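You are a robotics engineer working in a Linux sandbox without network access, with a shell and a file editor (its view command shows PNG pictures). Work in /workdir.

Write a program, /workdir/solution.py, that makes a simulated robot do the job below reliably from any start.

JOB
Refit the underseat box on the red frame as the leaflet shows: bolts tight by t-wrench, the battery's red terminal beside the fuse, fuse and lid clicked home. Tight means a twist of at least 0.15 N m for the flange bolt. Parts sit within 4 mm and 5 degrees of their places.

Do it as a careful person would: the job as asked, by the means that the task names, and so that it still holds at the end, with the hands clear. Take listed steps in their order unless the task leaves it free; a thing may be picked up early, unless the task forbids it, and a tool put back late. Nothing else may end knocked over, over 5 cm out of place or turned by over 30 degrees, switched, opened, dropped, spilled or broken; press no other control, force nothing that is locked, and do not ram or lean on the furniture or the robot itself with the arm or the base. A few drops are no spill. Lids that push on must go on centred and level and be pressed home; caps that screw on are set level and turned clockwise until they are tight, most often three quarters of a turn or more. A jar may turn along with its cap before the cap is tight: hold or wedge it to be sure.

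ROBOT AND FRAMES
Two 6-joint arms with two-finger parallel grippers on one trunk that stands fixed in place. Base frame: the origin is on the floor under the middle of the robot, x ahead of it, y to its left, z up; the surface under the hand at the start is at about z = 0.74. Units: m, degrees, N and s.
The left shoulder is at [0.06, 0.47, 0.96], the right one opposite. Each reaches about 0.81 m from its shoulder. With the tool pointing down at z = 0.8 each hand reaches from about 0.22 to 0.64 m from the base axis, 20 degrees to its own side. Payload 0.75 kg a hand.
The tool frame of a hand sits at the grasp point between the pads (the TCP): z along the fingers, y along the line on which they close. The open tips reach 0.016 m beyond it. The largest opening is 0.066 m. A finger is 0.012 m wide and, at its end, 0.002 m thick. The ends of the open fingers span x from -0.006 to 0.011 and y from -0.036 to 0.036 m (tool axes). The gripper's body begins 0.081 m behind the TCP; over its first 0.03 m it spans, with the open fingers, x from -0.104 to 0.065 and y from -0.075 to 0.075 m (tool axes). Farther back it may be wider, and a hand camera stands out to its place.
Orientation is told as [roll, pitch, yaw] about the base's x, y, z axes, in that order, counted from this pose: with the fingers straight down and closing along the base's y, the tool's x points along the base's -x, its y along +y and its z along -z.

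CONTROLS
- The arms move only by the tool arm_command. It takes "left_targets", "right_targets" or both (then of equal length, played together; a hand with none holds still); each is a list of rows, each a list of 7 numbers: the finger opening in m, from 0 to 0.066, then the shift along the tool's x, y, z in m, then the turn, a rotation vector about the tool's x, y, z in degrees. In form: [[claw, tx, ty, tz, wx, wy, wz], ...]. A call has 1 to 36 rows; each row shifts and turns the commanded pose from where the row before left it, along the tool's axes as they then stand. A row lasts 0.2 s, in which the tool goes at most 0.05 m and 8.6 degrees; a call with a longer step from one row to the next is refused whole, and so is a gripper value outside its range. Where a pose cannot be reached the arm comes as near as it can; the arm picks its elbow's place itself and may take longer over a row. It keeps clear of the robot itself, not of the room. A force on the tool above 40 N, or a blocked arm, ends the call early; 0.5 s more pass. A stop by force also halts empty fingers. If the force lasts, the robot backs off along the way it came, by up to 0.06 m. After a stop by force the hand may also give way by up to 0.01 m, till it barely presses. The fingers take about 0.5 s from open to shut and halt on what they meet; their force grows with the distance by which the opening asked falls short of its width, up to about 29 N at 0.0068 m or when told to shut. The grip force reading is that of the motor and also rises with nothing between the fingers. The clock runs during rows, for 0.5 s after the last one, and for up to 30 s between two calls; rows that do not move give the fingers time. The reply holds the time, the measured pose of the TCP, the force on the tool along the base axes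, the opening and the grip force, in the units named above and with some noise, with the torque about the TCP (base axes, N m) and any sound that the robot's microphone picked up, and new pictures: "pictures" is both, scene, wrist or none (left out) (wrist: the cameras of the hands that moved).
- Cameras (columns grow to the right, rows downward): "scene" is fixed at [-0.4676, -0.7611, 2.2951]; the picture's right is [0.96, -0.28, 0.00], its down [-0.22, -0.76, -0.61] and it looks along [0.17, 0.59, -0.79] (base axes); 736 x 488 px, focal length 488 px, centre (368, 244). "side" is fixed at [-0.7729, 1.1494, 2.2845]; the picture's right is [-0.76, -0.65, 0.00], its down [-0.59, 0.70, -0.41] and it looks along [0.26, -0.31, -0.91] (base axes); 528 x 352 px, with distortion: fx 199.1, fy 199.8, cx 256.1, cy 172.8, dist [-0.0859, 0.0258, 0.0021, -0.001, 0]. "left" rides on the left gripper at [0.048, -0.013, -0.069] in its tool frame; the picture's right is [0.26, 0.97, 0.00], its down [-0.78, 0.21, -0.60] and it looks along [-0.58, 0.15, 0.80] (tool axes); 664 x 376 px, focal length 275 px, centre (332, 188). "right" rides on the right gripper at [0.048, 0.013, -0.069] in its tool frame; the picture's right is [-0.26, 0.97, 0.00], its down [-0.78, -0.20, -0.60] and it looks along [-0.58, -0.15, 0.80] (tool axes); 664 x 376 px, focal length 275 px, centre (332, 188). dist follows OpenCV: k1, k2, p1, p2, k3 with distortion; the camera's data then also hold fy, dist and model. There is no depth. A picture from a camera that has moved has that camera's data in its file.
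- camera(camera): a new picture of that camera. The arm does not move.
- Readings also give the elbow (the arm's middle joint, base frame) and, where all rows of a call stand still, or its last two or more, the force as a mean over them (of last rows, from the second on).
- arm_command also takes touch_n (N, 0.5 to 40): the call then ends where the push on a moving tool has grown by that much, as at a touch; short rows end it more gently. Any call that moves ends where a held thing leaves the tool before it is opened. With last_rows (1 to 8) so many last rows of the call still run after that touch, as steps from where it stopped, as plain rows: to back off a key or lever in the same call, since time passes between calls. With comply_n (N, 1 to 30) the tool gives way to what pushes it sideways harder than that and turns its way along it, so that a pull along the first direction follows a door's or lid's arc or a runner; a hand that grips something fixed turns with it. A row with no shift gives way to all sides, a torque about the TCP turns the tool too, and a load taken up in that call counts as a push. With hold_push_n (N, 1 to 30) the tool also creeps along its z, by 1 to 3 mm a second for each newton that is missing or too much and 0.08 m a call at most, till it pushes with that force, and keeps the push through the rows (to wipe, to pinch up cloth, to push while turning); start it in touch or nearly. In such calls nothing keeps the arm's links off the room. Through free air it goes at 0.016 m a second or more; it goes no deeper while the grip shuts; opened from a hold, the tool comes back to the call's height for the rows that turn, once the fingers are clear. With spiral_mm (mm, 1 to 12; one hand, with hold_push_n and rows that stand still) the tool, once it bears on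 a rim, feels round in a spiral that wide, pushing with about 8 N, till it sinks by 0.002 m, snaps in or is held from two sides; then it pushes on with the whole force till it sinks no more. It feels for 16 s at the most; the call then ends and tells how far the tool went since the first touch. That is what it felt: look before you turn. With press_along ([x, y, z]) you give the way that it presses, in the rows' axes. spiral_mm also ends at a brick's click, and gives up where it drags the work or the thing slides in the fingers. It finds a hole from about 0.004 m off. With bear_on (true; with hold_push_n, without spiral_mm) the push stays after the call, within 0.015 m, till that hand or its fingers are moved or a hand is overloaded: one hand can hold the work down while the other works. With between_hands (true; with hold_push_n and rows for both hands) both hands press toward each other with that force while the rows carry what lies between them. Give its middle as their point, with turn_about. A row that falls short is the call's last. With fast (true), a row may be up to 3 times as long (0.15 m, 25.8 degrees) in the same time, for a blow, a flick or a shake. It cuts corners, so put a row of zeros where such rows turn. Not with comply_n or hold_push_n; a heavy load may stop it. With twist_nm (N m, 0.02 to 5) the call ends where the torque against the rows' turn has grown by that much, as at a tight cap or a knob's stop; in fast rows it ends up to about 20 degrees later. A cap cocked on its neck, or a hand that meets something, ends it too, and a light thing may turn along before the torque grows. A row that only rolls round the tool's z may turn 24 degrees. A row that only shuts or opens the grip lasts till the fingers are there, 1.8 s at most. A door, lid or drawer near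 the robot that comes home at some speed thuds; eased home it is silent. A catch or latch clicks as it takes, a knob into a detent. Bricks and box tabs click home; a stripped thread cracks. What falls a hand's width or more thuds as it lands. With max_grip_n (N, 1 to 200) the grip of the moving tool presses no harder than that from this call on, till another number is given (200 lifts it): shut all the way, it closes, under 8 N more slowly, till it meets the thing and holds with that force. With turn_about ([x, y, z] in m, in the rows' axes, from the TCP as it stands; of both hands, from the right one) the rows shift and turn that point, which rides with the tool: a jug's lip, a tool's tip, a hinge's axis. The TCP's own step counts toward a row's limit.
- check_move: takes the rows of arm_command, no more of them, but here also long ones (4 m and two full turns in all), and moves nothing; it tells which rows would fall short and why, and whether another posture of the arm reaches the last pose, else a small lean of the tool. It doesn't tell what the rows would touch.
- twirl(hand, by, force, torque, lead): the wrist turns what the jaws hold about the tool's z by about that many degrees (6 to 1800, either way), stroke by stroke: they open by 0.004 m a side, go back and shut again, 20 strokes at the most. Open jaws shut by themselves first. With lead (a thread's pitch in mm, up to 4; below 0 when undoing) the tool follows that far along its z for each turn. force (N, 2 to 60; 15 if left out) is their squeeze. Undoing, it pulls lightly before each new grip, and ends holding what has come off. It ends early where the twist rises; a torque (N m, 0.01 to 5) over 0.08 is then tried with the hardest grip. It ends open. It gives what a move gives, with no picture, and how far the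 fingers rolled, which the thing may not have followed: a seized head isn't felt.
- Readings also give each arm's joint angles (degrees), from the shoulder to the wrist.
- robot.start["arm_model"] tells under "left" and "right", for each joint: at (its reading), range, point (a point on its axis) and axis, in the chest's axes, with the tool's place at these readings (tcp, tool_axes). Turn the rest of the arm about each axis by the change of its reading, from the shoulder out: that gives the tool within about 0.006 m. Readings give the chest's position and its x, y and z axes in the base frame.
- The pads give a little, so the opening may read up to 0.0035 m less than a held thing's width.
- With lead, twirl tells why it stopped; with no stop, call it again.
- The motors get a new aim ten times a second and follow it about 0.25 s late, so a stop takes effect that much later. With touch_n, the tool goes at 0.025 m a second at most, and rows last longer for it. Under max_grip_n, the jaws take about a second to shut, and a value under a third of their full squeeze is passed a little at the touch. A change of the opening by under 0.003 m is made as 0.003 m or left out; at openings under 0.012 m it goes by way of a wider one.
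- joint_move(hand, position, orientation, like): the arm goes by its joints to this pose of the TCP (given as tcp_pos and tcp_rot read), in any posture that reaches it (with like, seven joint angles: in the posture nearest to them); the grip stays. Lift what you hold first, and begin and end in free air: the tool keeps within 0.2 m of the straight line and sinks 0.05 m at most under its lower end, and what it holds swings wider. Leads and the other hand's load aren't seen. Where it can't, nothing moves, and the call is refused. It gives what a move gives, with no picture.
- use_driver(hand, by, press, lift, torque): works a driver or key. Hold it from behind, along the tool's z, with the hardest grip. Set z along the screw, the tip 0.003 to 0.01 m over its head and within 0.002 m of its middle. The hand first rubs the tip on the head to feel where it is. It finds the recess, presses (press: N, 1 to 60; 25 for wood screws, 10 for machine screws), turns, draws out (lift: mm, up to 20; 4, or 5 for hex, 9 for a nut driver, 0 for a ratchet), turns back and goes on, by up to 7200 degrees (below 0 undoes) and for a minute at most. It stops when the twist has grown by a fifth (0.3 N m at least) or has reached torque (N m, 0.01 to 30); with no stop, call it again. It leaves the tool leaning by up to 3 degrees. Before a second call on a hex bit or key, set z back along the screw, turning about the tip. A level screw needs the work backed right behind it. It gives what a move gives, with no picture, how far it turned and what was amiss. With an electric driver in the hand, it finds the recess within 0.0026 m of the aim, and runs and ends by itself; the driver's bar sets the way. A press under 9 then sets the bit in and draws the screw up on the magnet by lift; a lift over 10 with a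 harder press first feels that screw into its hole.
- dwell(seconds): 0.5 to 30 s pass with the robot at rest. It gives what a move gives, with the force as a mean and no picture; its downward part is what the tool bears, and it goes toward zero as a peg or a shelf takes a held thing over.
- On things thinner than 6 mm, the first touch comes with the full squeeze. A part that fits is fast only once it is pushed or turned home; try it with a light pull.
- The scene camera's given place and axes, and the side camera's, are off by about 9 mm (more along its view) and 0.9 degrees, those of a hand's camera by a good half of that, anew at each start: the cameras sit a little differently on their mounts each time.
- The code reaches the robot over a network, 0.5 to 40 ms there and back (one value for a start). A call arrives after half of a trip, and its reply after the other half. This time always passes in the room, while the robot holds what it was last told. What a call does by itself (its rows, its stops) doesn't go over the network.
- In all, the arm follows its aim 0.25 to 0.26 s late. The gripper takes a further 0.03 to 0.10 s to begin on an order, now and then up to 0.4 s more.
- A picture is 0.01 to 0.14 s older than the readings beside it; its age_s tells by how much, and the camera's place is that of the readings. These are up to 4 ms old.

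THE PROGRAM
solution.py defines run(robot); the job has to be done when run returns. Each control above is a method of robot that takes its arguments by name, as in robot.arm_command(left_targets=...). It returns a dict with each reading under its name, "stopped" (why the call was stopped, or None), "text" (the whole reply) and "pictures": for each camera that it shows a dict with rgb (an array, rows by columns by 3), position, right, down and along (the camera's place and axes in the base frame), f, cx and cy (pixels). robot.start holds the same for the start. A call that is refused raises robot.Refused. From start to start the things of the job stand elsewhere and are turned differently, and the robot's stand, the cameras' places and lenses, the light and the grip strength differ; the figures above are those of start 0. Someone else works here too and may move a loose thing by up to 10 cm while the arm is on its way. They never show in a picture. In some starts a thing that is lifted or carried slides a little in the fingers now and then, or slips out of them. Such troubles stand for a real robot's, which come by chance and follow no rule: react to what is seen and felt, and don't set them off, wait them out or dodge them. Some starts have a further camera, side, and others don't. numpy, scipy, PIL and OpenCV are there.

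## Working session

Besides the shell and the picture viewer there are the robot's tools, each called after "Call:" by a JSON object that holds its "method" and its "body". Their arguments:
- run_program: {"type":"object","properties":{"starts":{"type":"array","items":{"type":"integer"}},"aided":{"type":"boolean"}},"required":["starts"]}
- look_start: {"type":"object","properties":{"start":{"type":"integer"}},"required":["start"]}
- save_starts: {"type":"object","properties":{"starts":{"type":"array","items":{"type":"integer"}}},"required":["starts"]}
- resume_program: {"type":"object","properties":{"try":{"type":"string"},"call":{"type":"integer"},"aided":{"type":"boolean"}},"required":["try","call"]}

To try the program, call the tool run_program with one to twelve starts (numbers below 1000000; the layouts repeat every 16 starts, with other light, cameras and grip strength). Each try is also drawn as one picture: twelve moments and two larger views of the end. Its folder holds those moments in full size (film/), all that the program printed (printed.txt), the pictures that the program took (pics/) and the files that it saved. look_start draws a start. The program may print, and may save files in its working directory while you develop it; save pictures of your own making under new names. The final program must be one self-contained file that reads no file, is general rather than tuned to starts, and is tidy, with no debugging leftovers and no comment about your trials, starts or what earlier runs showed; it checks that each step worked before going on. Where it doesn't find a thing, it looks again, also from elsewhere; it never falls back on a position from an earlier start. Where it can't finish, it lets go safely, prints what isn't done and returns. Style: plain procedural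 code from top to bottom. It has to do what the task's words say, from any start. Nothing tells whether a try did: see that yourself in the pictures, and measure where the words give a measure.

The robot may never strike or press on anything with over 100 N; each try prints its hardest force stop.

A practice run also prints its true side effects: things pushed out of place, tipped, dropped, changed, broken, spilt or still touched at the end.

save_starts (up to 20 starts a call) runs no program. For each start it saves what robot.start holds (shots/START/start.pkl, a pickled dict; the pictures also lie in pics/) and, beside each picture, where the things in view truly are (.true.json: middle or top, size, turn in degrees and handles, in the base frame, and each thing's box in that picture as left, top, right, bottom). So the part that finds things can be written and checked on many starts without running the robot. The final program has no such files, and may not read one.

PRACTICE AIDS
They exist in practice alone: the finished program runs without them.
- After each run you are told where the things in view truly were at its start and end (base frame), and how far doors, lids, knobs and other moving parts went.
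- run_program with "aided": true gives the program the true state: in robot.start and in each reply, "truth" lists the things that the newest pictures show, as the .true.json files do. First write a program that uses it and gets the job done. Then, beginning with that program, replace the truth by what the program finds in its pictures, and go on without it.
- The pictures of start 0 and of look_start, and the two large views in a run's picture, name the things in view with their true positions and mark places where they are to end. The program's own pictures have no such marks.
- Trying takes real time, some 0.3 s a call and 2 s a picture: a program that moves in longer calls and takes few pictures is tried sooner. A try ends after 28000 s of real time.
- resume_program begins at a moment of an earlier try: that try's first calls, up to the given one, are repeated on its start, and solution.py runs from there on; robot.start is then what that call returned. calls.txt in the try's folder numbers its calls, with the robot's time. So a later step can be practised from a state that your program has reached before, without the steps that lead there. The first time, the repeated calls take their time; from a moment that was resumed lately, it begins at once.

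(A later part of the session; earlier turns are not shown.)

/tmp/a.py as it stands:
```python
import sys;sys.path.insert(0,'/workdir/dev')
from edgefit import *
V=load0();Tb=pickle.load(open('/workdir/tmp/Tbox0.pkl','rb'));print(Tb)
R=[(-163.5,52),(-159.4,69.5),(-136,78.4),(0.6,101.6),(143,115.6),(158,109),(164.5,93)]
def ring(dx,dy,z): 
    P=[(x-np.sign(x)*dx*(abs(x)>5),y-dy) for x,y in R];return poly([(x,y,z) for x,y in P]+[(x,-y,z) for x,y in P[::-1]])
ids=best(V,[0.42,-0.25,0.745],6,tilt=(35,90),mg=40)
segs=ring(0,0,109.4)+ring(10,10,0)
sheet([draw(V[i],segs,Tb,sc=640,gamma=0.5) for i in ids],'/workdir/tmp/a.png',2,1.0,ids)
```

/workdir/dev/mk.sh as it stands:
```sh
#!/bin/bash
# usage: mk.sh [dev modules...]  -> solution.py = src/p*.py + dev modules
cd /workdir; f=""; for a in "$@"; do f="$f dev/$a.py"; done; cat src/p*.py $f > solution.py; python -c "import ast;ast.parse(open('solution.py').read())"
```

```bash
cd /workdir; cat src/p7b.py src/p7c.py; cat dev/off.py dev/e31.py dev/stops.py
```

```text
# ----------------------------------------------------------- finding things

def plan_edges(view, corner, size, z, pixel, contrast):
    """The edges in a plan view: their strength, and a vector with twice the angle of their normal."""
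    flat, covered, _ = plan_view(view, log_image(view), corner, size, z, pixel)
    yy, xy, xx = products(flat)
    strength = np.sqrt(xx + yy) + 1e-6
    return np.dstack([xx + yy, xx - yy, 2 * xy]) / (strength * (strength + contrast))[..., None], np.uint8(covered)


def edge_map(views, corner, size, z, pixel):
    """The edges that the views agree on at the level z."""
    total, count = np.zeros((*size, 2), np.float32), np.zeros((*size, 1), np.float32)
    for view in views:
        edges, covered = plan_edges(view, corner, size, z, pixel, 0.04)
        covered = cv2.erode(covered, np.ones((3, 3)))[..., None]
        total += edges[..., 1:] * covered
        count += covered
    return total / (count + 1)


def peaks(image, window):
    found = np.argwhere((image == cv2.dilate(image, np.ones((window, window)))) & (image > 0))
    return found[np.argsort(-image[tuple(found.T)])]


def specks(views, centre, reach):
    """The places within `reach` where the views agree on something small, the most marked first."""
    pixel, z = 1.5 * MM, NOW['table'] + 0.009
    corner, size = np.asarray(centre[:2]) - reach, tuple(int(n) for n in 2 * reach * np.ones(2) / pixel)
    layers = []
    for view in views:
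        edges, covered = plan_edges(view, corner, size, z, pixel, 0.1)
        edges = cv2.GaussianBlur(edges, (0, 0), 1.8)
        all_round = edges[..., 0] - np.hypot(edges[..., 1], edges[..., 2])
        layers.append(np.uint8(np.where(cv2.erode(covered, np.ones((9, 9))), np.clip(all_round * 500, 0, 254), 255)))
    layers = np.sort(layers, 0)
    count = np.sum(layers < 255, 0)
    median = np.take_along_axis(layers, count[None] // 2, 0)[0]
    return [np.r_[corner + cell * pixel, z] for cell in peaks(cv2.blur(np.float32(median * (count > 2)), (2, 2)), 9)]


def candidates(views, model, R, centre, reach, count, floor=0):
    """Where a shape, turned by R and then about the vertical, may lie within `reach` of a place: the
    edges that it shows from above are matched with those of the views."""
    P = resting(model, R, np.zeros(3))
    above = dict(camera=pose(DOWN, 0.8 * Z), free=np.ones((HEIGHT, WIDTH)))
    points, normals, weights = seen_edges(above, model, P)
    near = np.abs(points[:, 2:] - points[:, 2]) < 0.0045
    chosen = near[np.argmax(near @ weights)]
    points, normals, weights = points[chosen], normals[chosen] * [-1, 1], weights[chosen]
    radius = np.linalg.norm(points[:, :2], axis=1).max()
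    pixel = np.clip(radius / 40, MM, 2 * MM)
    half = int(radius / pixel) + 3
    corner = np.asarray(centre[:2]) - reach - half * pixel
    size = tuple(int(n) for n in 2 * (reach * np.ones(2) / pixel + half) + 1)
    edges = edge_map(views, corner, size, NOW['table'] + floor + points[:, 2].mean(), pixel)
    best, best_yaw = -1, 0
    for yaw in np.arange(0, 360, np.degrees(2.5 * pixel / radius)):
        template = np.zeros((2 * half + 1, 2 * half + 1, 2), np.float32)
        double = np.radians(2 * (bearing(normals.T) + yaw))
        cells = np.round(points @ rz(yaw).T / pixel).astype(int) + half
        np.add.at(template, (cells[:, 0], cells[:, 1]), np.c_[np.cos(double), np.sin(double)] * weights[:, None])
        match = cv2.matchTemplate(edges, cv2.GaussianBlur(template, (0, 0), 0.8), cv2.TM_CCORR) / weights.sum()
        best, best_yaw = np.maximum(best, match), np.where(match > best, yaw, best_yaw)
    return [pose(rz(best_yaw[i, j]), np.r_[corner + (np.array([i, j]) + half) * pixel, NOW['table'] + floor]) @ P
            for i, j in peaks(best, 13)[:count]]


BOLTS = ['bolt %d' % n for n in (1, 2, 3, 4)]
BENCH = np.array([0.52, 0]), np.array([0.28, 0.66])    # the middle and the half size of what the hands can reach
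SURE = 0.27                                            # a large thing that fits with this score is there
LIKELY, CERTAIN = 0.36, 0.45                           # the same for the likeness of a small one
COLOURS = np.array([[1, 1, 1], [2, 0, -2], [-1, 2, -1]]).T * [1 / 3, 0.7, 0.7]


def put(name, P):
    """Note where a thing is."""
    PLACE[name] = P
    WORLD[name] = kind(name)['blocks'](P)


def middle(name, P=None):
    return at(PLACE[name] if P is None else P, np.array(kind(name)['centre']) * MM)


def floors(place):
    """The heights above the table of what a small thing may lie on around a place."""
    heights = np.arange(30) * MM
    columns = [np.r_[xy, NOW['table'] + 0.5 * MM] + heights[:, None] * Z for xy in ring(6, 4) * MM + place[:2]]
    return {(heights + MM)[distances(c, BOLTS + ['fuse', 'astray']) < 0].max(initial=0) for c in columns}


def redness(views, points):
    colours = [cv2.remap(view['rgb'], np.float32(project(view['camera'], points))[None], None, cv2.INTER_LINEAR)
               for view in views]
    return np.mean(np.log(np.array(colours) + 25.0) @ [1, -0.5, -0.5])


def distinctness(view, model, T):
    """How much the colours within a shape's outline differ from all around it, and from those of wood."""
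    pixels = np.clip(project(view['camera'], at(T, model['points'])), 0, [WIDTH - 1, HEIGHT - 1])
    corner = np.maximum(pixels.min(0) - 10, 0).astype(int)
    part = tuple(slice(a, int(b) + 10) for a, b in zip(corner, pixels.max(0)))[::-1]
    free, image = view['free'][part], log_image(dict(rgb=view['rgb'][part]))
    mask = np.zeros_like(free)
    for faces in model['solids']:
        own = (model['points'] @ faces[:, :3].T - faces[:, 3]).max(1) < 0.1 * MM
        cv2.fillConvexPoly(mask, cv2.convexHull(np.int32((pixels[own] - corner) * 8 + 0.5)), 1, shift=3)
    away = cv2.distanceTransform(1 - mask, cv2.DIST_L2, 3)
    inside, around = image[cv2.erode(mask, np.ones((3, 3))) * free > 0], image[(away > 2.5) & (away < 8)]
    if min(len(inside), len(around)) < 10:
        return 0
    gaps = np.percentile(cdist(inside[::len(inside) // 300 + 1] @ COLOURS, around @ COLOURS), 3, axis=1)
    return 0.5 * np.mean(gaps / (gaps + 0.08)) - 0.3 * max(0, np.percentile(inside @ [1, 0, -1], 75))


def likeness(name, views, T):
    """The pose near T of the fuse or a bolt, and how well its edges and colours bear it out."""
    model = kind(name)['model']
    T, score = refine(views, model, T, [1, 1, 0.7, 3, 3, 6], (1.3, 1, 1, 0, 0, 0))
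    return T, score + sum(distinctness(view, model, T) for view in views) / max(len(views), 1)


def fit_small(name, views, place):
    """The pose and likeness of a bolt or fuse that lies, in whatever way, close to a place."""
    K, views = kind(name), showing(views, place)[:3]
    grid = np.pad(lattice((-11, 11), (-11, 11), (0, 0), 1.4) / MM, ((0, 0), (0, 3)))
    found = []
    for R, floor in product(K['lies'], floors(place)):
        for yaw in range(0, 360 if abs(R[2, 2]) < 0.9 else 180, 18):
            T = resting(K['model'], rz(yaw) @ R, np.r_[place[:2], NOW['table'] + floor])
            scores = edge_scores(views, K['model'], T, grid, 1.3)[0]
            found.append((scores.max(), shift(grid[scores.argmax(), :3] * MM) @ T))
    found.sort(key=lambda fit: -fit[0])
    P, score = max((likeness(name, views, T) for _, T in found[:8]), key=lambda fit: fit[1])
    centre = middle(name, P)
    misses = sum(np.linalg.norm(centre - other) < 0.008 for other in NOW['missed'])
    taken = distances(centre[None], ('table', 'astray', name))[0] < 0.002
    return P, 0 if taken or misses > 2 else score


def fit_large(name, views, P):
    """The pose of a thing that stands at about P, or there the other way round, and its score."""
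    views, spread = showing(views, middle(name, P))[:6], [2.5, 2.5, 1, 0.3, 0.3, 1.5]
    P, score = max((refine(views, kind(name)['model'], P @ pose(rz(turn)), spread) for turn in (0, 180)),
                   key=lambda fit: fit[1])
    if name == 'battery' and views:
        pad = lattice((-16, 6), (34, 54), (86.7, 86.7), 4)
        if redness(views, at(P, pad)) > redness(views, at(P, pad * [1, -1, 1])):
            P, score = refine(views, BATTERY, P @ pose(rz(180)), spread)
    return P, score


def find_large(name, views, centre, reach):
    """Find a thing in the views within `reach` of a place; tells if it is there."""
    floor = STAND_FLOOR * MM * (name == 'wrench')
    fits = [fit_large(name, views, P) for P in candidates(views, kind(name)['model'], np.eye(3), centre, reach, 3, floor)]
    P, score = max(fits, key=lambda fit: fit[1], default=(None, 0))
    print('   found', name, P is not None and desc(P), round(score, 2))  # DBG
    if score > SURE:
        put(name, P)
    return score > SURE


def find_small(names, views, centre, reach):
    """Look closer at each place where the views hint at the fuse or a bolt, until these are all found."""
    if names == ['fuse']:
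        places = [middle('fuse', P) for P in candidates(views, FUSE, ry(87), centre, reach, 15, 0.003)]
    else:
        places = specks(views, centre, reach)[:int(20 + 60 * np.max(reach))]
    close, tried, fits = [], [], []
    for place in places:
        if sum(score > CERTAIN for _, score in fits) == len(names):
            break
        covered = distances(place + np.outer([0, 0.02], Z), ('table', 'rack', 'astray')).min() < 0.003
        if covered or any(np.linalg.norm(place - other) < 0.007 for other in tried):
            continue
        tried.append(place)
        if len(showing(close, place, 0.26)) < 2:
            close = close[-20:] + look(place, 0.19, 2, ('astray',), (0, 35))
        P, score = fit_small(names[0], close, place)
        print('   speck', names[0], (place * 1000).round(), desc(P), round(score, 2), NOW['is'](names[0], P))  # DBG
        same = [fit for fit in fits if np.linalg.norm(middle(names[0], fit[0]) - middle(names[0], P)) < 0.011]
        if score > max([LIKELY] + [fit[1] for fit in same]):
            fits = [fit for fit in fits if not any(fit is other for other in same)] + [(P, score)]
    for name, (P, _) in zip(names, sorted(fits, key=lambda fit: -fit[1])):
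        put(name, P)
    return len(fits) >= len(names)


def map_room(marks):
    """From the marks of the survey: the free part of the bench, the leaning leaflet and the room's side."""
    R = rz(wrap(bearing(PLACE['frame'][:3, 0]), 90))
    bench = marks[np.abs(marks[:, 2] - NOW['table']) < 0.002] @ R
    low, high = np.percentile(bench, (0.3, 99.7), axis=0) / MM
    NOW['spots'] = lattice((low[0] + 25, high[0] - 25), (low[1] + 25, high[1] - 25), [NOW['table'] / MM] * 2, 15) @ R.T
    side = min(-620, low[1] - 70, at(PLACE['box'], outline('box'))[:, 1].min() / MM - 70)
    WORLD['room'] = [TRUNK, block(np.eye(4), (-600, 600), (-1200, side), (0, 2000))]
    heights = marks[:, 2] - NOW['table']
    raised = marks[(heights > 0.025) & (heights < 0.13) & (distances(marks, ('table',)) > 0.02)] - Z * NOW['table']
    best = (0,)
    for yaw in np.arange(-40, 40, 0.5):
        T = pose(rz(yaw) @ ry(-LEAFLET_SLOPE), Z * NOW['table'])
        local = raised @ T[:3, :3]
        for depth in local[::len(local) // 100 + 1, 2]:
            flat = local[np.abs(local[:, 2] - depth) < 0.003]
            best = max(best, (len(flat), T, flat), key=lambda b: b[0])
    if best[0] > 7:
        (_, right, front), (_, left, _) = np.percentile(best[2], (2, 98), axis=0) / MM
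        foot = -front / np.tan(np.radians(LEAFLET_SLOPE))
        WORLD['room'].append(block(best[1], (foot, foot + 335), (min(right, left - 450), max(left, right + 450)),
                                   (front - 200, front + 6)))


def explore():
    """Calibrate the arms and find everything."""
    WORLD.clear()
    PLACE.clear()
    WORLD['room'] = UNSEEN
    views = survey()
    marks = calibrate(views)
    for name in ('frame', 'box', 'battery', 'lid', 'rack', 'wrench'):
        if not find_large(name, views, *BENCH):
            raise Failed('the %s was not found' % name)
    stand = pose(rz(bearing(PLACE['rack'][:3, 0])), np.r_[PLACE['wrench'][:2, 3], NOW['table']])
    put('stand', stand)
    map_room(marks)
    find_small(['fuse'], views, *BENCH)
    find_small(BOLTS, views, *BENCH)


def seek(name):
    """Find a thing that isn't where it was: around that place, else anywhere on the bench."""
    def find(views, centre, reach):
        return find_small([name], views, centre, reach) if 'lies' in kind(name) else find_large(name, views, centre, reach)

    WORLD.pop(name, None)
    if name in PLACE:
        centre = np.r_[middle(name)[:2], NOW['table']]
        size = np.linalg.norm(outline(name) - np.array(kind(name)['centre']) * MM, axis=1).max() / MM
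        WORLD['astray'] = [block(shift(centre), *[(-size - 100, size + 100)] * 2, (0, min(2 * size, 120)))]
    found = name in PLACE and find(look(centre, 0.3, 6, list(WORLD), (0, 30)), centre, 0.14) or find(survey(), *BENCH)
    WORLD.pop('astray', None)
    if not found:
        raise Failed('the %s was not found' % name)


def in_place(name, views):
    """Tell if the views show a thing about where it is believed to be, and note where exactly."""
    if 'lies' in kind(name):
        P, score = fit_small(name, views, middle(name))
    else:
        P, score = refine(showing(views, middle(name)), kind(name)['model'], PLACE[name], [3, 3, 0.5, 0.2, 0.2, 2.5])
    if views: print('   see', name, desc(P), round(score, 2), NOW['is'](name, P))  # DBG
    there = score > (LIKELY if 'lies' in kind(name) else SURE)
    if there:
        put(name, P)
    return there


def locate(name):
    """Look where a thing is now, and also its large neighbours: someone may have moved them."""
    for attempt in range(3):
        if name in WORLD:
            views = look(middle(name), 0.16 if 'lies' in kind(name) else 0.22, 2, (name,))
            if in_place(name, views):
                break
        seek(name)
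    else:
        raise Failed('the %s was not found' % name)
    for other in ('battery', 'lid'):
        if other != name and other not in FITTED and np.linalg.norm((middle(other) - middle(name))[:2]) < 0.27:
            if not (other in WORLD and (in_place(other, showing(views, middle(other), 0.3))
                                        or in_place(other, look(middle(other), 0.25, 2, (other,))))):
                seek(other)
"offline access to the program's functions"
import pickle,sys,glob,time,json
for _f in sorted(glob.glob('/workdir/src/p*.py')): exec(compile(open(_f).read(),_f,'exec'))
exec(open('/workdir/dev/c0.py').read().split('def cal0')[0])
np.set_printoptions(precision=4,suppress=True,linewidth=200)
class Dummy:
    def __init__(s,n): s.start=pickle.load(open(f'/workdir/shots/{n}/start.pkl','rb'))
    Refused=RuntimeError
    def joint_move(s,**k): return s.start
def cal0():
    for h in HANDS: ARM[h]['base'],ARM[h]['offsets'],ARM[h]['mount']=[np.array(a) for a in CAL0[h]]
begin(Dummy(0));cal0()
def rundir(run): return glob.glob('/workdir/runs/%03d_*'%int(run))[0] if str(run).isdigit() else '/workdir/runs/'+run
def oldviews(run,calls=None):
    L=pickle.load(open(rundir(run)+'/log.pkl','rb'));V=[]
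    for i,(n,kw,e,cmd) in enumerate(L):
        if 't' in e: NOW['read']=e
        for h,p in e.get('pictures',{}).items():
            if h in HANDS and (calls is None or i in calls): V.append(place_view(dict(hand=h,rgb=p['rgb'],q=joints(h),gap=opening(h),call=i)))
    return V
def gam(im,g=0.7): return (255*(im/255)**g).astype(np.uint8)
def overlay(v,model,T,size=300,margin=12,g=0.8,solids=(),col=(0,255,0)):
    P,n,w=seen_edges(v,model,T,solids);al=project(v['camera'],at(T,model['points']))
    c=np.clip((al.min(0)+al.max(0))/2,0,[663,375]);r=min(np.ptp(al,axis=0).max()/2+margin,330);s=size/(2*r)
    M=np.array([[s,0,size/2-s*c[0]],[0,s,size/2-s*c[1]]])
    im=cv2.warpAffine(gam(v['rgb'],g),M,(size,size),flags=cv2.INTER_CUBIC)
    for p in project(v['camera'],P)*s+M[:,2]: cv2.circle(im,tuple(np.clip(p*4,-9999,9999).round().astype(int).tolist()),4,col,-1,shift=2)
    return im
def sheet(ims,cols=4,sc=1,labels=None,out='/workdir/tmp/a.png'):
    ims=[cv2.resize(np.ascontiguousarray(i),None,fx=sc,fy=sc,interpolation=cv2.INTER_AREA if sc<1 else cv2.INTER_CUBIC) for i in ims]
    h=max(i.shape[0] for i in ims);w=max(i.shape[1] for i in ims)
    M=np.zeros((h*((len(ims)+cols-1)//cols),w*cols,3),np.uint8)
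    for j,i in enumerate(ims):
        if i.ndim==2: i=np.dstack([i]*3)
        i=i.copy()
        if labels is not None: cv2.putText(i,str(labels[j]),(3,14),0,0.5,(255,255,0),1)
        M[(j//cols)*h:(j//cols)*h+i.shape[0],(j%cols)*w:(j%cols)*w+i.shape[1]]=i
    cv2.imwrite(out,M[:,:,::-1])
def desc(T): return '%s tilt %.1f az %.1f yaw %.1f'%((T[:3,3]*1000).round(1),slant(T[:3,2]),bearing(T[:3,2]),bearing(T[:3,0]))
def load(run,only=None):
    D=pickle.load(open(rundir(run)+'/log.pkl','rb'));ARM.update(D['arm']);[ARM[h].setdefault('bias',np.zeros(3)) for h in HANDS];WORLD.clear();WORLD.update(D['world']);NOW.update(D['now'])
    PLACE.clear();PLACE.update(D.get('place',{}));TENSORS.clear();NOW['extra']=D.get('extra')
    F=sorted((f for f in glob.glob(rundir(run)+'/pics/*t.png')),key=lambda f:int(f.split('/')[-1].split('_')[0]))[-len(D['pics']):]
    for i,v in enumerate(D['pics']):
        v['number']=(run,i)
        if 'rgb' not in v and (only is None or only(v)): v['rgb']=cv2.imread(F[i])[:,:,::-1].copy();assert v['hand'] in F[i]
        if 'rgb' in v: v['free']=free_pixels(v['hand'],v['gap'])
    return D['pics'],D['log']
def views0():
    "the 153 calibrated views of start 0 before anything was moved"
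    V,R,*_=pickle.load(open('/workdir/tmp/kba_full.pkl','rb'));W=[]
    for v,T in zip(V,R[0]): W.append(dict(hand=v['h'],rgb=v['rgb'],camera=T,gap=v['gap'],free=free_pixels(v['h'],v['gap']),call=len(W)))
    return W
def seeing(V,p,far=0.3,border=40):
    out=[]
    for v in V:
        u=project(v['camera'],p);d=np.linalg.norm(v['camera'][:3,3]-p)
        if d<far and border<u[0]<664-border and border<u[1]<376-border and v['free'][int(u[1]),int(u[0])] and (p-v['camera'][:3,3])@v['camera'][:3,2]>0: out.append((d,len(out),v))
    return [v for _,_,v in sorted(out)]
def fitdims(groups,build,p,spread,steps=(1,0.5,0.25),solids=()):
    "groups: list of [views,T]"
    p=dict(p)
    def sc(p):
        m=build(**p);return np.mean([edge_scores(V,m,T,np.zeros((1,6)),0,solids)[0][0] for V,T in groups])
    for st in steps:
        for g in groups: g[1]=refine(g[0],build(**p),g[1],spread,(1,0,0,0),solids)[0]
        best=sc(p)
        for k in p:
            for d in(st,-st):
                while True:
                    n=dict(p);n[k]+=d;s=sc(n)
                    if s<=best: break
                    p,best=n,s
        print(p,round(best,4),[desc(g[1]) for g in groups])
    return p
def ortho(v,O,ex,ey,w,h,res):
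    W,H=int(w/res),int(h/res);T=v['camera']
    A=np.c_[np.array(ex)*res,np.array(ey)*res,np.array(O)-np.array(ex)*res*(W-1)/2-np.array(ey)*res*(H-1)/2-T[:3,3]]
    return cv2.warpPerspective(v['rgb'],LENS@T[:3,:3].T@A,(W,H),flags=cv2.INTER_CUBIC|cv2.WARP_INVERSE_MAP)
def grid(im,res,step=0.01,c=(0,0),sg=(1,1)):
    im=im.copy();H,W=im.shape[:2]
    us=[[(int(round((k*step-c[ax])*sg[ax]/res+(N-1)/2)),k) for k in range(-200,200)] for ax,N in((0,W),(1,H))]
    for ax,N in((0,W),(1,H)):
        us[ax]=[(u,k) for u,k in us[ax] if 0<=u<N]
        for u,k in us[ax]:
            if k%2==0: cv2.putText(im,str(int(round(k*step*1000))),(u-10,12) if ax==0 else (2,u+4),0,0.35,(0,255,255),1)
    for u,_ in us[0]:
        for w,_ in us[1]: im[w,u]=(0,255,0)
    return im
def ex():
    name='box'
    seat = level(PLACE['frame']) @ up(BOX_RISE * MM)
    locate(name)
    h, how, T, places, left = plan(name, PLACE[name], [lifts(up(0.02) @ seat, 0.125)], 0)
    park(OTHER[h]);take(h, name, how, T)
    def rep(tag):
        r=NOW['read'];q=joints(h);ext=torques(h,q,np.array(r[h+'_wrist_force']),np.zeros(3))+chain(h,q)[0]@r[h+'_ft_torque']
        print(tag,'t',r['t'],'q',q[:3].round(2),'q-aim',(q-ARM[h]['aim'])[:3].round(2),'ext',ext[:3].round(1),'F',r[h+'_wrist_force'],r['stopped'])
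    rep('taken')
    for rnd in range(2):
        a=ARM[h]['aim'].copy()
        for k in range(1,25):
            if not send(h,[a-[0,0.5*k,0.15*k*(1-rnd),0,0,0]],pictures='none'): break
            rep('up %.1f'%(0.5*k))
        for k in range(3): call('dwell',seconds=3);rep('dwell')
        a=ARM[h]['aim'].copy()
        for k in range(1,11):
            if not send(h,[a+[0,1.0*k,0.3*k*(1-rnd),0,0,0]],pictures='none'): break
            rep('down %.1f'%(1.0*k))
            if joints(h)[1]>47.5: break
    raise KeyboardInterrupt
STEPS[1]=('ex',ex,())
"stops.py RUN [max]: the calls that were stopped, with their rows as joints"
import sys;sys.path.insert(0,'/workdir/dev')
from off import *
np.set_printoptions(precision=1)
for run in sys.argv[1].split(','):
    V,L=load(run,lambda v:False);k=0
    for i,(n,kw,r) in enumerate(L):
        if r.get('stopped') and 'torque' not in r['stopped']:
            k+=1
            if k>int(sys.argv[2]): break
            h='left' if 'left_targets' in kw else 'right';p=next(x[2] for x in L[i-1::-1] if 'left_tcp_pos' in x[2])
            print(run,i+1,r['stopped'][:60],'rows',len(kw[h+'_targets']))
            for x in(p,r): print('   ',x['t'],x[h+'_tcp_pos'],x[h+'_tcp_rot'],'F',x[h+'_wrist_force'],'M',x[h+'_ft_torque'],np.delete(x[h+'_joint angles'],2)*JOINT_SIGN[h])
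            NOW['read']=p;q=joints(h);T=fk(h,aim(h,q))
            for row in kw[h+'_targets'][:int(r['stopped'].split('row ')[1].split()[0])+1][:24]:
                T=T@twist(np.r_[np.array(row[1:4])*1000,row[4:]]);q2=ik(h,T,q,-20)
                if q2 is not None: q=q2
                print('       ',T[:3,3]*1000,q)
```

```bash
cd /workdir; ls runs | tail -20; for d in runs/053*; do echo $d; grep -v settle $d/debug.txt | cut -c1-170 | head -70; done
```

```text
041_start0
042_start0
043_start0
044_start0
045_start0
046_start0
047_start0
048_start0
049_start0
050_start0
051_start0
052_start1
052_start2
052_start3
052_start4
052_start5
052_start6
052_start7
052_start8
053_start7
runs/053_start7
resumed /workdir/runs/052_start7/ck_01.pkl
== step 1 ex call 144 t 345.0 cpu 0 pics 0 07:55:39
   see box [ 606.1 -416.6  738.8] tilt 0.2 az -15.1 yaw -7.1 0.53 | none
   pre box right [ 610.7 -518.2  836.2] tilt 175.5 az 79.3 yaw 167.3 [0.1 0.9 0. ] 0.56 | none
   hold box [ -1.  -10.5 -13. ] tilt 7.6 az 84.2 yaw -0.7 0.61 0.0038 tilt 8 | none
taken t 367.8 q [-7.2 46.9 52.4] q-aim [0.1  2.17 0.9 ] ext [-0.4  2.3 -1.7] F [14.9, -1.9, -6.2] None
up 0.5 t 368.6 q [-7.13 46.86 52.39] q-aim [0.17 2.63 1.04] ext [-0.5  2.6 -2.1] F [17.5, -2.4, -7.2] None
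up 1.0 t 369.4 q [-7.26 46.84 52.37] q-aim [0.04 3.11 1.17] ext [-0.1  4.2 -1.1] F [16.5, -1.6, -9.9] None
up 1.5 t 370.1 q [-7.32 46.65 51.96] q-aim [-0.02  3.42  0.91] ext [-0.6  4.7 -0.3] F [14.1, -2.3, -10.4] None
up 2.0 t 370.8 q [-7.31 46.36 51.53] q-aim [-0.01  3.62  0.63] ext [-0.1  6.1  1.8] F [6.5, -0.7, -12.5] None
up 2.5 t 371.6 q [-7.3 46.  51.1] q-aim [-0.    3.77  0.35] ext [-0.3  5.7  0.6] F [12.3, -1.6, -11.9] None
up 3.0 t 372.3 q [-7.33 45.31 51.13] q-aim [-0.04  3.58  0.53] ext [-0.4  5.2  0.2] F [13.2, -1.9, -10.5] None
up 3.5 t 373.0 q [-7.33 45.07 50.71] q-aim [-0.03  3.83  0.26] ext [0.  5.7 0.5] F [12.8, -1.1, -11.9] None
up 4.0 t 373.7 q [-7.33 44.35 50.84] q-aim [-0.03  3.62  0.54] ext [-0.5  5.5  1.1] F [9.4, -1.7, -11.1] None
up 4.5 t 374.5 q [-7.3 44.  50.6] q-aim [-0.    3.77  0.45] ext [-0.3  5.3  0.3] F [13.5, -1.6, -10.6] None
up 5.0 t 375.2 q [-7.34 43.06 50.5 ] q-aim [-0.04  3.33  0.5 ] ext [-0.7  1.8 -4. ] F [25.6, -3.4, -4.5] None
up 5.5 t 375.9 q [-7.3  42.76 50.63] q-aim [-0.    3.53  0.78] ext [-0.8  4.7 -0.3] F [14.9, -2.7, -9.3] None
up 6.0 t 376.6 q [-7.35 42.41 50.11] q-aim [-0.05  3.68  0.41] ext [-0.6  3.6 -1.9] F [20.6, -2.8, -7.3] None
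up 6.5 t 377.4 q [-7.35 41.6  50.23] q-aim [-0.06  3.36  0.68] ext [-0.3  3.4 -1.9] F [19.9, -2.3, -6.6] None
up 7.0 t 378.1 q [-7.36 40.98 50.22] q-aim [-0.06  3.24  0.82] ext [-0.4  3.6 -2. ] F [21.3, -2.7, -6.7] None
up 7.5 t 378.8 q [-7.3  40.45 50.25] q-aim [-0.01  3.22  1.  ] ext [-0.4  4.5 -0.9] F [17.6, -2.3, -8.4] None
up 8.0 t 379.6 q [-7.34 40.16 49.94] q-aim [-0.04  3.43  0.84] ext [-0.6  5.   0.7] F [10.9, -2.0, -9.0] None
up 8.5 t 380.3 q [-7.32 39.78 49.71] q-aim [-0.02  3.55  0.76] ext [0.2 6.1 1.8] F [8.6, -0.4, -11.1] None
up 9.0 t 381.0 q [-7.33 38.85 49.75] q-aim [-0.03  3.12  0.95] ext [-0.2  3.  -2.3] F [21.8, -2.2, -4.6] None
up 9.5 t 381.8 q [-7.3 38.5 49.7] q-aim [-0.    3.27  1.05] ext [-0.3  4.4 -0.3] F [15.4, -1.8, -7.4] None
up 10.0 t 382.5 q [-7.32 38.35 49.26] q-aim [-0.02  3.62  0.76] ext [0.2 6.2 2.1] F [7.2, -0.2, -11.3] None
up 10.5 t 383.2 q [-7.34 37.42 49.35] q-aim [-0.05  3.19  1.  ] ext [-0.4  3.2 -2.2] F [21.6, -2.5, -4.2] None
up 11.0 t 383.9 q [-7.34 37.02 49.53] q-aim [-0.05  3.29  1.33] ext [-0.4  5.9  1.3] F [11.4, -1.6, -9.9] None
up 11.5 t 384.7 q [-7.35 36.9  48.74] q-aim [-0.05  3.66  0.69] ext [0.3 6.4 1.7] F [10.6, -0.2, -11.1] None
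up 12.0 t 385.4 q [-7.4 35.8 48.9] q-aim [-0.1   3.07  1.  ] ext [-0.9  1.9 -3.7] F [25.6, -3.7, -1.0] None
dwell t 388.9 q [-7.36 35.7  48.88] q-aim [-0.06  2.97  0.98] ext [-0.8  3.4 -1.9] F [20.4, -3.2, -4.0] None
dwell t 392.4 q [-7.35 35.58 48.94] q-aim [-0.05  2.85  1.04] ext [-1.   3.3 -1.3] F [17.4, -3.5, -4.1] None
dwell t 396.0 q [-7.37 35.43 49.01] q-aim [-0.07  2.7   1.11] ext [ 0.3  3.4 -0.9] F [15.7, -0.9, -4.5] None
down 1.0 t 396.7 q [-7.37 35.4  49.04] q-aim [-0.07  1.67  0.84] ext [ 0.3  1.9 -0.2] F [7.1, 0.0, -2.6] None
down 2.0 t 397.4 q [-7.34 35.43 49.71] q-aim [-0.04  0.7   1.2 ] ext [0.1 1.2 0.8] F [0.3, 0.0, -1.5] None
down 3.0 t 398.1 q [-7.35 36.61 49.82] q-aim [-0.05  0.88  1.02] ext [0.2 2.1 2.4] F [-6.1, 0.8, -4.4] None
down 4.0 t 398.9 q [-7.34 38.   49.68] q-aim [-0.05  1.27  0.58] ext [0.1 3.6 4.3] F [-11.3, 1.1, -7.0] None
down 5.0 t 399.6 q [-7.35 38.56 50.26] q-aim [-0.05  0.83  0.86] ext [-0.2  1.2  0.6] F [0.9, -0.6, -1.6] None
down 6.0 t 400.3 q [-7.32 39.84 50.34] q-aim [-0.02  1.11  0.64] ext [0.3 2.8 2.9] F [-7.1, 1.1, -5.4] None
down 7.0 t 401.1 q [-7.31 40.75 50.49] q-aim [-0.01  1.02  0.49] ext [-0.   1.   0.6] F [-0.6, 0.0, -2.0] None
down 8.0 t 401.8 q [-7.3 41.8 50.5] q-aim [-0.    1.07  0.2 ] ext [0.1 1.2 0.8] F [-0.6, 0.2, -2.2] None
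down 9.0 t 402.5 q [-7.3  42.43 51.64] q-aim [-0.    0.7   1.03] ext [0.4 1.3 0.8] F [0.0, 0.7, -1.8] None
down 10.0 t 403.2 q [-7.31 43.84 51.57] q-aim [-0.01  1.1   0.67] ext [0.4 2.2 2.6] F [-7.5, 1.4, -3.6] None
up 0.5 t 404.0 q [-7.33 43.85 51.61] q-aim [-0.03  1.62  0.71] ext [-0.3  1.8 -0.3] F [6.9, -1.2, -3.5] None
up 1.0 t 404.7 q [-7.33 43.84 51.64] q-aim [-0.03  2.11  0.74] ext [0.2 3.3 1.4] F [1.8, 0.2, -6.7] None
up 1.5 t 405.4 q [-7.33 43.84 51.64] q-aim [-0.04  2.61  0.73] ext [-0.2  3.9  1.2] F [4.4, -0.8, -7.6] None
up 2.0 t 406.2 q [-7.34 43.83 51.61] q-aim [-0.04  3.1   0.71] ext [-0.3  5.2  1.6] F [5.5, -0.9, -10.5] None
up 2.5 t 406.9 q [-7.33 43.67 51.71] q-aim [-0.03  3.44  0.81] ext [-0.6  4.1 -1.6] F [19.1, -2.7, -9.3] None
up 3.0 t 407.7 q [-7.34 43.21 51.79] q-aim [-0.05  3.48  0.89] ext [-0.3  5.3  0.1] F [13.7, -1.6, -10.9] None
up 3.5 t 408.4 q [-7.34 42.6  51.68] q-aim [-0.05  3.37  0.78] ext [-0.5  3.1 -1.8] F [18.3, -2.6, -6.4] None
up 4.0 t 409.2 q [-7.32 42.52 51.54] q-aim [-0.02  3.79  0.64] ext [-0.3  6.2  2. ] F [6.6, -1.0, -12.3] None
up 4.5 t 409.9 q [-7.34 41.67 51.64] q-aim [-0.04  3.44  0.74] ext [-0.5  4.3 -0.4] F [14.0, -2.2, -8.4] None
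up 5.0 t 410.6 q [-7.3 41.3 51.6] q-aim [-0.    3.57  0.7 ] ext [-0.1  4.7 -0.2] F [14.8, -1.5, -9.1] None
up 5.5 t 411.4 q [-7.33 40.68 51.54] q-aim [-0.04  3.45  0.64] ext [ 0.2  3.6 -1.5] F [18.2, -1.2, -6.8] None
up 6.0 t 412.1 q [-7.33 40.08 51.67] q-aim [-0.04  3.35  0.77] ext [-0.3  3.9 -1.4] F [18.6, -2.1, -7.1] None
up 6.5 t 412.8 q [-7.3 39.7 51.5] q-aim [-0.    3.47  0.6 ] ext [-0.4  3.  -1.9] F [18.5, -2.3, -5.5] None
up 7.0 t 413.6 q [-7.33 39.17 51.38] q-aim [-0.03  3.44  0.48] ext [-0.2  2.2 -3.7] F [25.9, -2.6, -3.8] None
up 7.5 t 414.3 q [-7.36 38.84 51.54] q-aim [-0.07  3.6   0.64] ext [-0.5  4.3 -0.9] F [17.5, -2.5, -7.4] None
up 8.0 t 415.0 q [-7.34 38.13 51.58] q-aim [-0.05  3.4   0.68] ext [-0.1  3.7 -1.6] F [19.1, -1.8, -6.1] None
up 8.5 t 415.7 q [-7.38 37.42 51.69] q-aim [-0.08  3.19  0.79] ext [-0.5  2.5 -3.3] F [24.1, -2.9, -3.6] None
up 9.0 t 416.5 q [-7.36 37.18 51.74] q-aim [-0.06  3.44  0.84] ext [-0.9  4.5 -0.3] F [14.4, -2.8, -8.1] None
up 9.5 t 417.2 q [-7.37 36.63 51.58] q-aim [-0.07  3.4   0.68] ext [-0.8  4.1 -1.2] F [18.4, -3.0, -6.4] None
up 10.0 t 417.9 q [-7.37 35.81 51.73] q-aim [-0.07  3.08  0.83] ext [-0.7  2.3 -3.5] F [25.1, -3.3, -2.5] None
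up 10.5 t 418.8 q [-7.41 35.87 51.46] q-aim [-0.11  3.63  0.56] ext [0.2 6.2 2.8] F [3.9, 0.1, -11.6] None
up 11.0 t 419.5 q [-7.38 35.5  51.29] q-aim [-0.08  3.76  0.39] ext [-0.2  4.9  0.4] F [12.5, -1.3, -8.7] None
up 11.5 t 420.2 q [-7.37 34.63 51.65] q-aim [-0.07  3.4   0.75] ext [-0.2  4.7  0.1] F [13.0, -1.5, -8.1] None
up 12.0 t 420.9 q [-7.39 34.02 51.64] q-aim [-0.09  3.29  0.74] ext [ 0.1  3.2 -2.4] F [22.6, -1.7, -3.4] None
dwell t 424.5 q [-7.41 33.9  51.61] q-aim [-0.11  3.17  0.71] ext [-0.2  3.6 -1.7] F [20.1, -2.1, -4.4] None
dwell t 428.0 q [-7.42 33.74 51.75] q-aim [-0.12  3.01  0.85] ext [-0.8  3.6 -1.2] F [17.4, -3.0, -4.7] None
dwell t 431.5 q [-7.39 33.64 51.77] q-aim [-0.09  2.91  0.87] ext [-0.1  3.6 -0.8] F [15.1, -1.5, -4.8] None
```

```bash
cd /workdir; grep -n "== step 12" -A60 runs/052_start1/debug.txt | cut -c1-220; python dev/stops.py 052_start1 2
```

```text
427:== step 12 the battery call 1371 t 2534.4 cpu 186 pics 361 07:47:59
428-   box [ 546.2 -100.2  751.8] tilt 0.2 az -22.6 yaw -90.1 0.5 | none
429-   see battery [626.3 153.7 739.6] tilt 0.3 az 63.0 yaw 73.2 0.54 | TRUE off [ 1.4 -0.1 -4. ] yaw 74 tilt 0
430-   see lid [590.8 306.2 739.8] tilt 0.2 az 87.7 yaw -93.8 0.46 | TRUE off [ 1.8 -0.6 -0.2] yaw -94 tilt 0
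431-   pre battery left [624.  154.9 821.6] tilt 155.1 az -17.5 yaw 163.4 [-0.5 -0.5  0. ] 0.46 | TRUE off [ 0.9 -0.5 -4. ] yaw 74 tilt 0
432-   settle True 1 [-0.1  0.5 -0.2] [ 0.1 -0.  -0.2]
433-   settle True 1 [-0.4 -0.  -0.8] [-0.  -0.1 -0.1]
434-   hold battery [-0.3  0.2  0.4] tilt 0.1 az -105.9 yaw -0.4 0.44 0.0388 tilt 3 | TRUE off [ 1.4  0.1 -3.6] yaw 74 tilt 3
435-   put down battery [328.4  -4.2 740. ] tilt 0.0 az 0.0 yaw -60.0
436-   [1394 arm_command] stopped in row 2 (left hand): the force on the tool passed its limit at 40 N (the readings are from after the stop); the commanded pose is now the measured one
437- ['traced', 'fit_battery', 'fetch', 'put_down', 'go_above', 'travel', 'follow', 'send']
438-Trouble: the left arm was stopped in row 2 (left hand): the force on the tool passed its limit at 40 N (the readings are from after the stop); the commanded pose is now the measured one
439-   put down battery [328.4  -4.2 740. ] tilt 0.0 az 0.0 yaw 0.0
440-   [1396 arm_command] stopped in row 4 (left hand): the force on the tool passed its limit at 40 N (the readings are from after the stop); the commanded pose is now the measured one
441-Trouble: the left arm was stopped in row 4 (left hand): the force on the tool passed its limit at 40 N (the readings are from after the stop); the commanded pose is now the measured one
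442-   put down battery [328.4  -4.2 740. ] tilt 0.0 az 0.0 yaw 0.0
443-   [1398 arm_command] stopped in row 5 (left hand): the force on the tool passed its limit at 40 N (the readings are from after the stop); the commanded pose is now the measured one
444-Trouble: the left arm was stopped in row 5 (left hand): the force on the tool passed its limit at 40 N (the readings are from after the stop); the commanded pose is now the measured one
445-   put down battery [328.4  -4.2 740. ] tilt 0.0 az 0.0 yaw 0.0
446-   [1400 arm_command] stopped in row 5 (left hand): the force on the tool passed its limit at 40 N (the readings are from after the stop); the commanded pose is now the measured one
447-Trouble: the left arm was stopped in row 5 (left hand): the force on the tool passed its limit at 40 N (the readings are from after the stop); the commanded pose is now the measured one
448-   put down battery [328.4  -4.2 740. ] tilt 0.0 az 0.0 yaw 0.0
449-   [1402 arm_command] stopped in row 7 (left hand): the force on the tool passed its limit at 40 N (the readings are from after the stop); the commanded pose is now the measured one
450-Trouble: the left arm was stopped in row 7 (left hand): the force on the tool passed its limit at 40 N (the readings are from after the stop); the commanded pose is now the measured one
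451-== step -1 end call 1403 t 2600.0 cpu 190 pics 368 07:48:25
452-   put down battery [328.4  -4.2 740. ] tilt 0.0 az 0.0 yaw 0.0
453-   [1404 arm_command] stopped in row 5 (left hand): the force on the tool passed its limit at 40 N (the readings are from after the stop); the commanded pose is now the measured one
454- ['traced', 'recover', 'put_down', 'go_above', 'travel', 'follow', 'send']
455-Trouble: the left arm was stopped in row 5 (left hand): the force on the tool passed its limit at 40 N (the readings are from after the stop); the commanded pose is now the measured one
456-   put down battery [328.4  -4.2 740. ] tilt 0.0 az 0.0 yaw 0.0
457-   [1406 arm_command] stopped in row 3 (left hand): the force on the tool passed its limit at 40 N (the readings are from after the stop); the commanded pose is now the measured one
458-Trouble: the left arm was stopped in row 3 (left hand): the force on the tool passed its limit at 40 N (the readings are from after the stop); the commanded pose is now the measured one
459-   put down battery [328.4  -4.2 740. ] tilt 0.0 az 0.0 yaw 0.0
460-   [1408 arm_command] stopped in row 3 (left hand): the force on the tool passed its limit at 40 N (the readings are from after the stop); the commanded pose is now the measured one
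461-Trouble: the left arm was stopped in row 3 (left hand): the force on the tool passed its limit at 40 N (the readings are from after the stop); the commanded pose is now the measured one
462-   put down battery [328.4  -4.2 740. ] tilt 0.0 az 0.0 yaw 0.0
463-   [1410 arm_command] stopped in row 3 (left hand): the force on the tool passed its limit at 40 N (the readings are from after the stop); the commanded pose is now the measured one
464-Trouble: the left arm was stopped in row 3 (left hand): the force on the tool passed its limit at 40 N (the readings are from after the stop); the commanded pose is now the measured one
465-   put down battery [328.4  -4.2 740. ] tilt 0.0 az 0.0 yaw 0.0
466-   [1412 arm_command] stopped in row 7 (left hand): the force on the tool passed its limit at 40 N (the readings are from after the stop); the commanded pose is now the measured one
467-Trouble: the left arm was stopped in row 7 (left hand): the force on the tool passed its limit at 40 N (the readings are from after the stop); the commanded pose is now the measured one
468-Not done: the battery, the fuse, the lid
469-RESULT t 2611.6 cpu 192 calls 1413 pics 368 troubles ['the wrench does not go in', 'the left arm was stopped in row 2 (left hand): the force on the tool p', 'the left arm was stopped in row 4 (left hand): the force o
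052_start1 1394 stopped in row 2 (left hand): the force on the tool passed i rows 34
    2587.9 [0.6192, 0.1617, 0.8325] [-0.5, -20.5, -15.8] F [29.4, -16.8, -15.0] M [0.1, 0.21, 0.0] [-30.2  54.   49.1   5.3  56.9 -16.4]
    2589.3 [0.6151, 0.162, 0.8314] [-0.2, -19.6, -16.2] F [-1.3, 0.2, -2.0] M [0.12, 0.14, -0.01] [-30.4  54.   49.2   5.3  57.9 -16.2]
        [618.2 158.9 899.6] [-30.6  47.6  49.3   5.3  59.7 -16.2]
        [609.  160.6 929.4] [-30.8  44.2  50.    5.   62.5 -16.1]
        [598.8 163.7 958.5] [-31.1  40.7  50.7   5.   65.4 -16. ]
052_start1 1396 stopped in row 4 (left hand): the force on the tool passed i rows 27
    2590.1 [0.616, 0.1622, 0.8315] [-0.4, -19.7, -16.0] F [2.1, -1.6, -6.2] M [-0.19, -0.08, 0.0] [-30.4  54.   49.3   5.2  57.6 -16.3]
    2591.5 [0.604, 0.1651, 0.8286] [0.7, -16.3, -16.7] F [-1.5, 0.9, -2.5] M [-0.02, 0.21, 0.04] [-30.7  53.9  49.2   5.2  61.3 -15.9]
        [624.9 155.8 883.9] [-30.5  50.3  47.2   5.2  58.9 -16.1]
        [613.8 158.7 907.8] [-30.7  47.   48.6   4.9  61.9 -15.9]
        [604.9 161.  937.8] [-31.   43.7  49.    4.9  64.9 -15.8]
        [594.7 164.2 967.2] [-31.2  40.4  49.4   4.8  67.8 -15.7]
        [583.1 168.2 995.8] [-31.5  37.1  49.8   4.7  70.8 -15.6]
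```

```bash
cd /workdir; grep -n "== step 1 " -A50 runs/052_start4/debug.txt | cut -c1-220; python dev/stops.py 052_start4 2
```

```text
20:== step 1 the box on the frame call 111 t 254.3 cpu 81 pics 50 07:30:39
21-   ring [-0.6  0.6  0.2] 0.34
22-   ring [-0.3  0.1 -0.1] 0.3
23-   see box [ 698.4 -451.6  739.3] tilt 0.4 az -78.9 yaw -177.3 0.5 | none
24-   pre box right [ 678.2 -353.1  837.7] tilt 159.7 az -14.0 yaw 178.6 [-0.1  0.7  0. ] 0.43 | none
25-   settle False 4 [ 1.1  0.3 -0. ] [-0.  -0.6  0. ]
26-   settle True 1 [-0.3  0.4  1.1] [-0.1 -0.   0.1]
27-   hold box [ -4.5 -10.5 -10.9] tilt 6.5 az 82.3 yaw 2.2 0.56 0.004 tilt 6 | none
28-   [141 arm_command] stopped in row 3 (right hand): the force on the tool passed its limit at 40 N (the readings are from after the stop); the commanded pose is now the measured one
29- ['traced', 'fit_box', 'fetch', 'go_above', 'travel', 'follow', 'send']
30-Trouble: the right arm was stopped in row 3 (right hand): the force on the tool passed its limit at 40 N (the readings are from after the stop); the commanded pose is now the measured one
31-   put down box [ 552.  -374.3  740. ] tilt 0.0 az 0.0 yaw 0.0
32-Trouble: there is no free way for the right arm
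33-   put down box [ 552.  -374.3  740. ] tilt 0.0 az 0.0 yaw 0.0
34-Trouble: there is no free way for the right arm
35-   put down box [ 552.  -374.3  740. ] tilt 0.0 az 0.0 yaw 0.0
36-Trouble: there is no free way for the right arm
37-   put down box [ 552.  -374.3  740. ] tilt 0.0 az 0.0 yaw 0.0
38-Trouble: there is no free way for the right arm
39-== step -1 end call 146 t 318.9 cpu 95 pics 60 07:31:34
40-   put down box [ 552.  -374.3  740. ] tilt 0.0 az 0.0 yaw 0.0
41- ['traced', 'recover', 'put_down', 'go_above', 'travel']
42-Trouble: there is no free way for the right arm
43-   put down box [ 552.  -374.3  740. ] tilt 0.0 az 0.0 yaw 0.0
44-Trouble: there is no free way for the right arm
45-   put down box [ 552.  -374.3  740. ] tilt 0.0 az 0.0 yaw 0.0
46-Trouble: there is no free way for the right arm
47-   put down box [ 552.  -374.3  740. ] tilt 0.0 az 0.0 yaw 0.0
48-Trouble: there is no free way for the right arm
49-   put down box [ 552.  -374.3  740. ] tilt 0.0 az 0.0 yaw 0.0
50-Trouble: there is no free way for the right arm
51-Not done: the box on the frame, lining up the box, starting bolt 1, starting bolt 2, starting bolt 3, starting bolt 4, tightening bolt 1, tightening bolt 2, tightening bolt 3, tightening bolt 4, the wrench back in its
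52-RESULT t 329.9 cpu 102 calls 151 pics 60 troubles ['the right arm was stopped in row 3 (right hand): the force on the tool', 'there is no free way for the right arm', 'there is no free way for the right arm', 'there i
052_start4 141 stopped in row 3 (right hand): the force on the tool passed  rows 22
    309.7 [0.6773, -0.3554, 0.8612] [-2.6, -19.5, -5.3] F [25.9, 5.8, -10.6] M [0.41, 0.19, -0.05] [13.2 51.3 48.6 -9.7 62.7 22.1]
    311.0 [0.6694, -0.3523, 0.8591] [-3.2, -17.6, -5.3] F [-8.5, -1.9, -2.1] M [0.21, -0.03, -0.04] [13.7 51.3 48.7 -9.6 64.8 22.4]
        [ 686.7 -352.8  914.3] [13.4 47.9 45.9 -9.8 64.2 20.9]
        [ 674.3 -350.3  935.7] [13.9 44.9 47.1 -9.8 67.1 20.9]
        [ 664.1 -347.4  963.3] [14.4 42.  47.2 -9.8 70.  21. ]
        [ 652.6 -344.9  990.3] [15.  39.  47.4 -9.8 73.  21. ]
```

```bash
cd /workdir; dev/mk.sh dbg stop e31
```

```text
(no output)
```

Call:
{"method": "resume_program", "body": {"try": "052_start4", "call": 111, "aided": true}}

```text
start 4: the program ran to its end; ended at 380 s after 63 calls; force stops 4, the hardest at 40 N; side effects: seat tub is still touched; picture: runs/054_start4/film.png
truly, at the start (base frame, m): underseat box middle [0.699, -0.452, 0.795], turned -178.0 degrees; slim battery middle [0.663, 0.227, 0.787], turned -80.0 degrees; flange bolt middle [0.409, 0.264, 0.755], turned 166.0 degrees; flange bolt middle [0.483, 0.251, 0.747], turned -37.0 degrees; flange bolt middle [0.384, 0.184, 0.747], turned 22.0 degrees; fuse block middle [0.352, -0.098, 0.748], turned -123.0 degrees; battery lid middle [0.633, 0.342, 0.749], turned -94.0 degrees; short t-wrench middle [0.445, 0.44, 0.83], turned 0.0 degrees
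truly, at the end (base frame, m): underseat box middle [0.613, -0.473, 0.806], turned 141.0 degrees; slim battery middle [0.663, 0.227, 0.787], turned -80.0 degrees; flange bolt middle [0.409, 0.264, 0.755], turned 166.0 degrees; flange bolt middle [0.483, 0.251, 0.747], turned -37.0 degrees; flange bolt middle [0.384, 0.184, 0.747], turned 22.0 degrees; battery lid middle [0.633, 0.342, 0.749], turned -94.0 degrees; short t-wrench middle [0.445, 0.44, 0.83], turned 0.0 degrees
Not done: ex
RESULT t 379.8 cpu 20 calls 63 pics 7 troubles ['the right arm was stopped in row 8 (right hand): the force on the tool', 'the right arm was stopped in row 7 (right hand): the force on the tool', 'there is no free way for the right arm', 'there is no free way for the right arm', 'there is no free way for the right arm', 'there is no free way for the right arm', 'there is no free way for the right arm']
```

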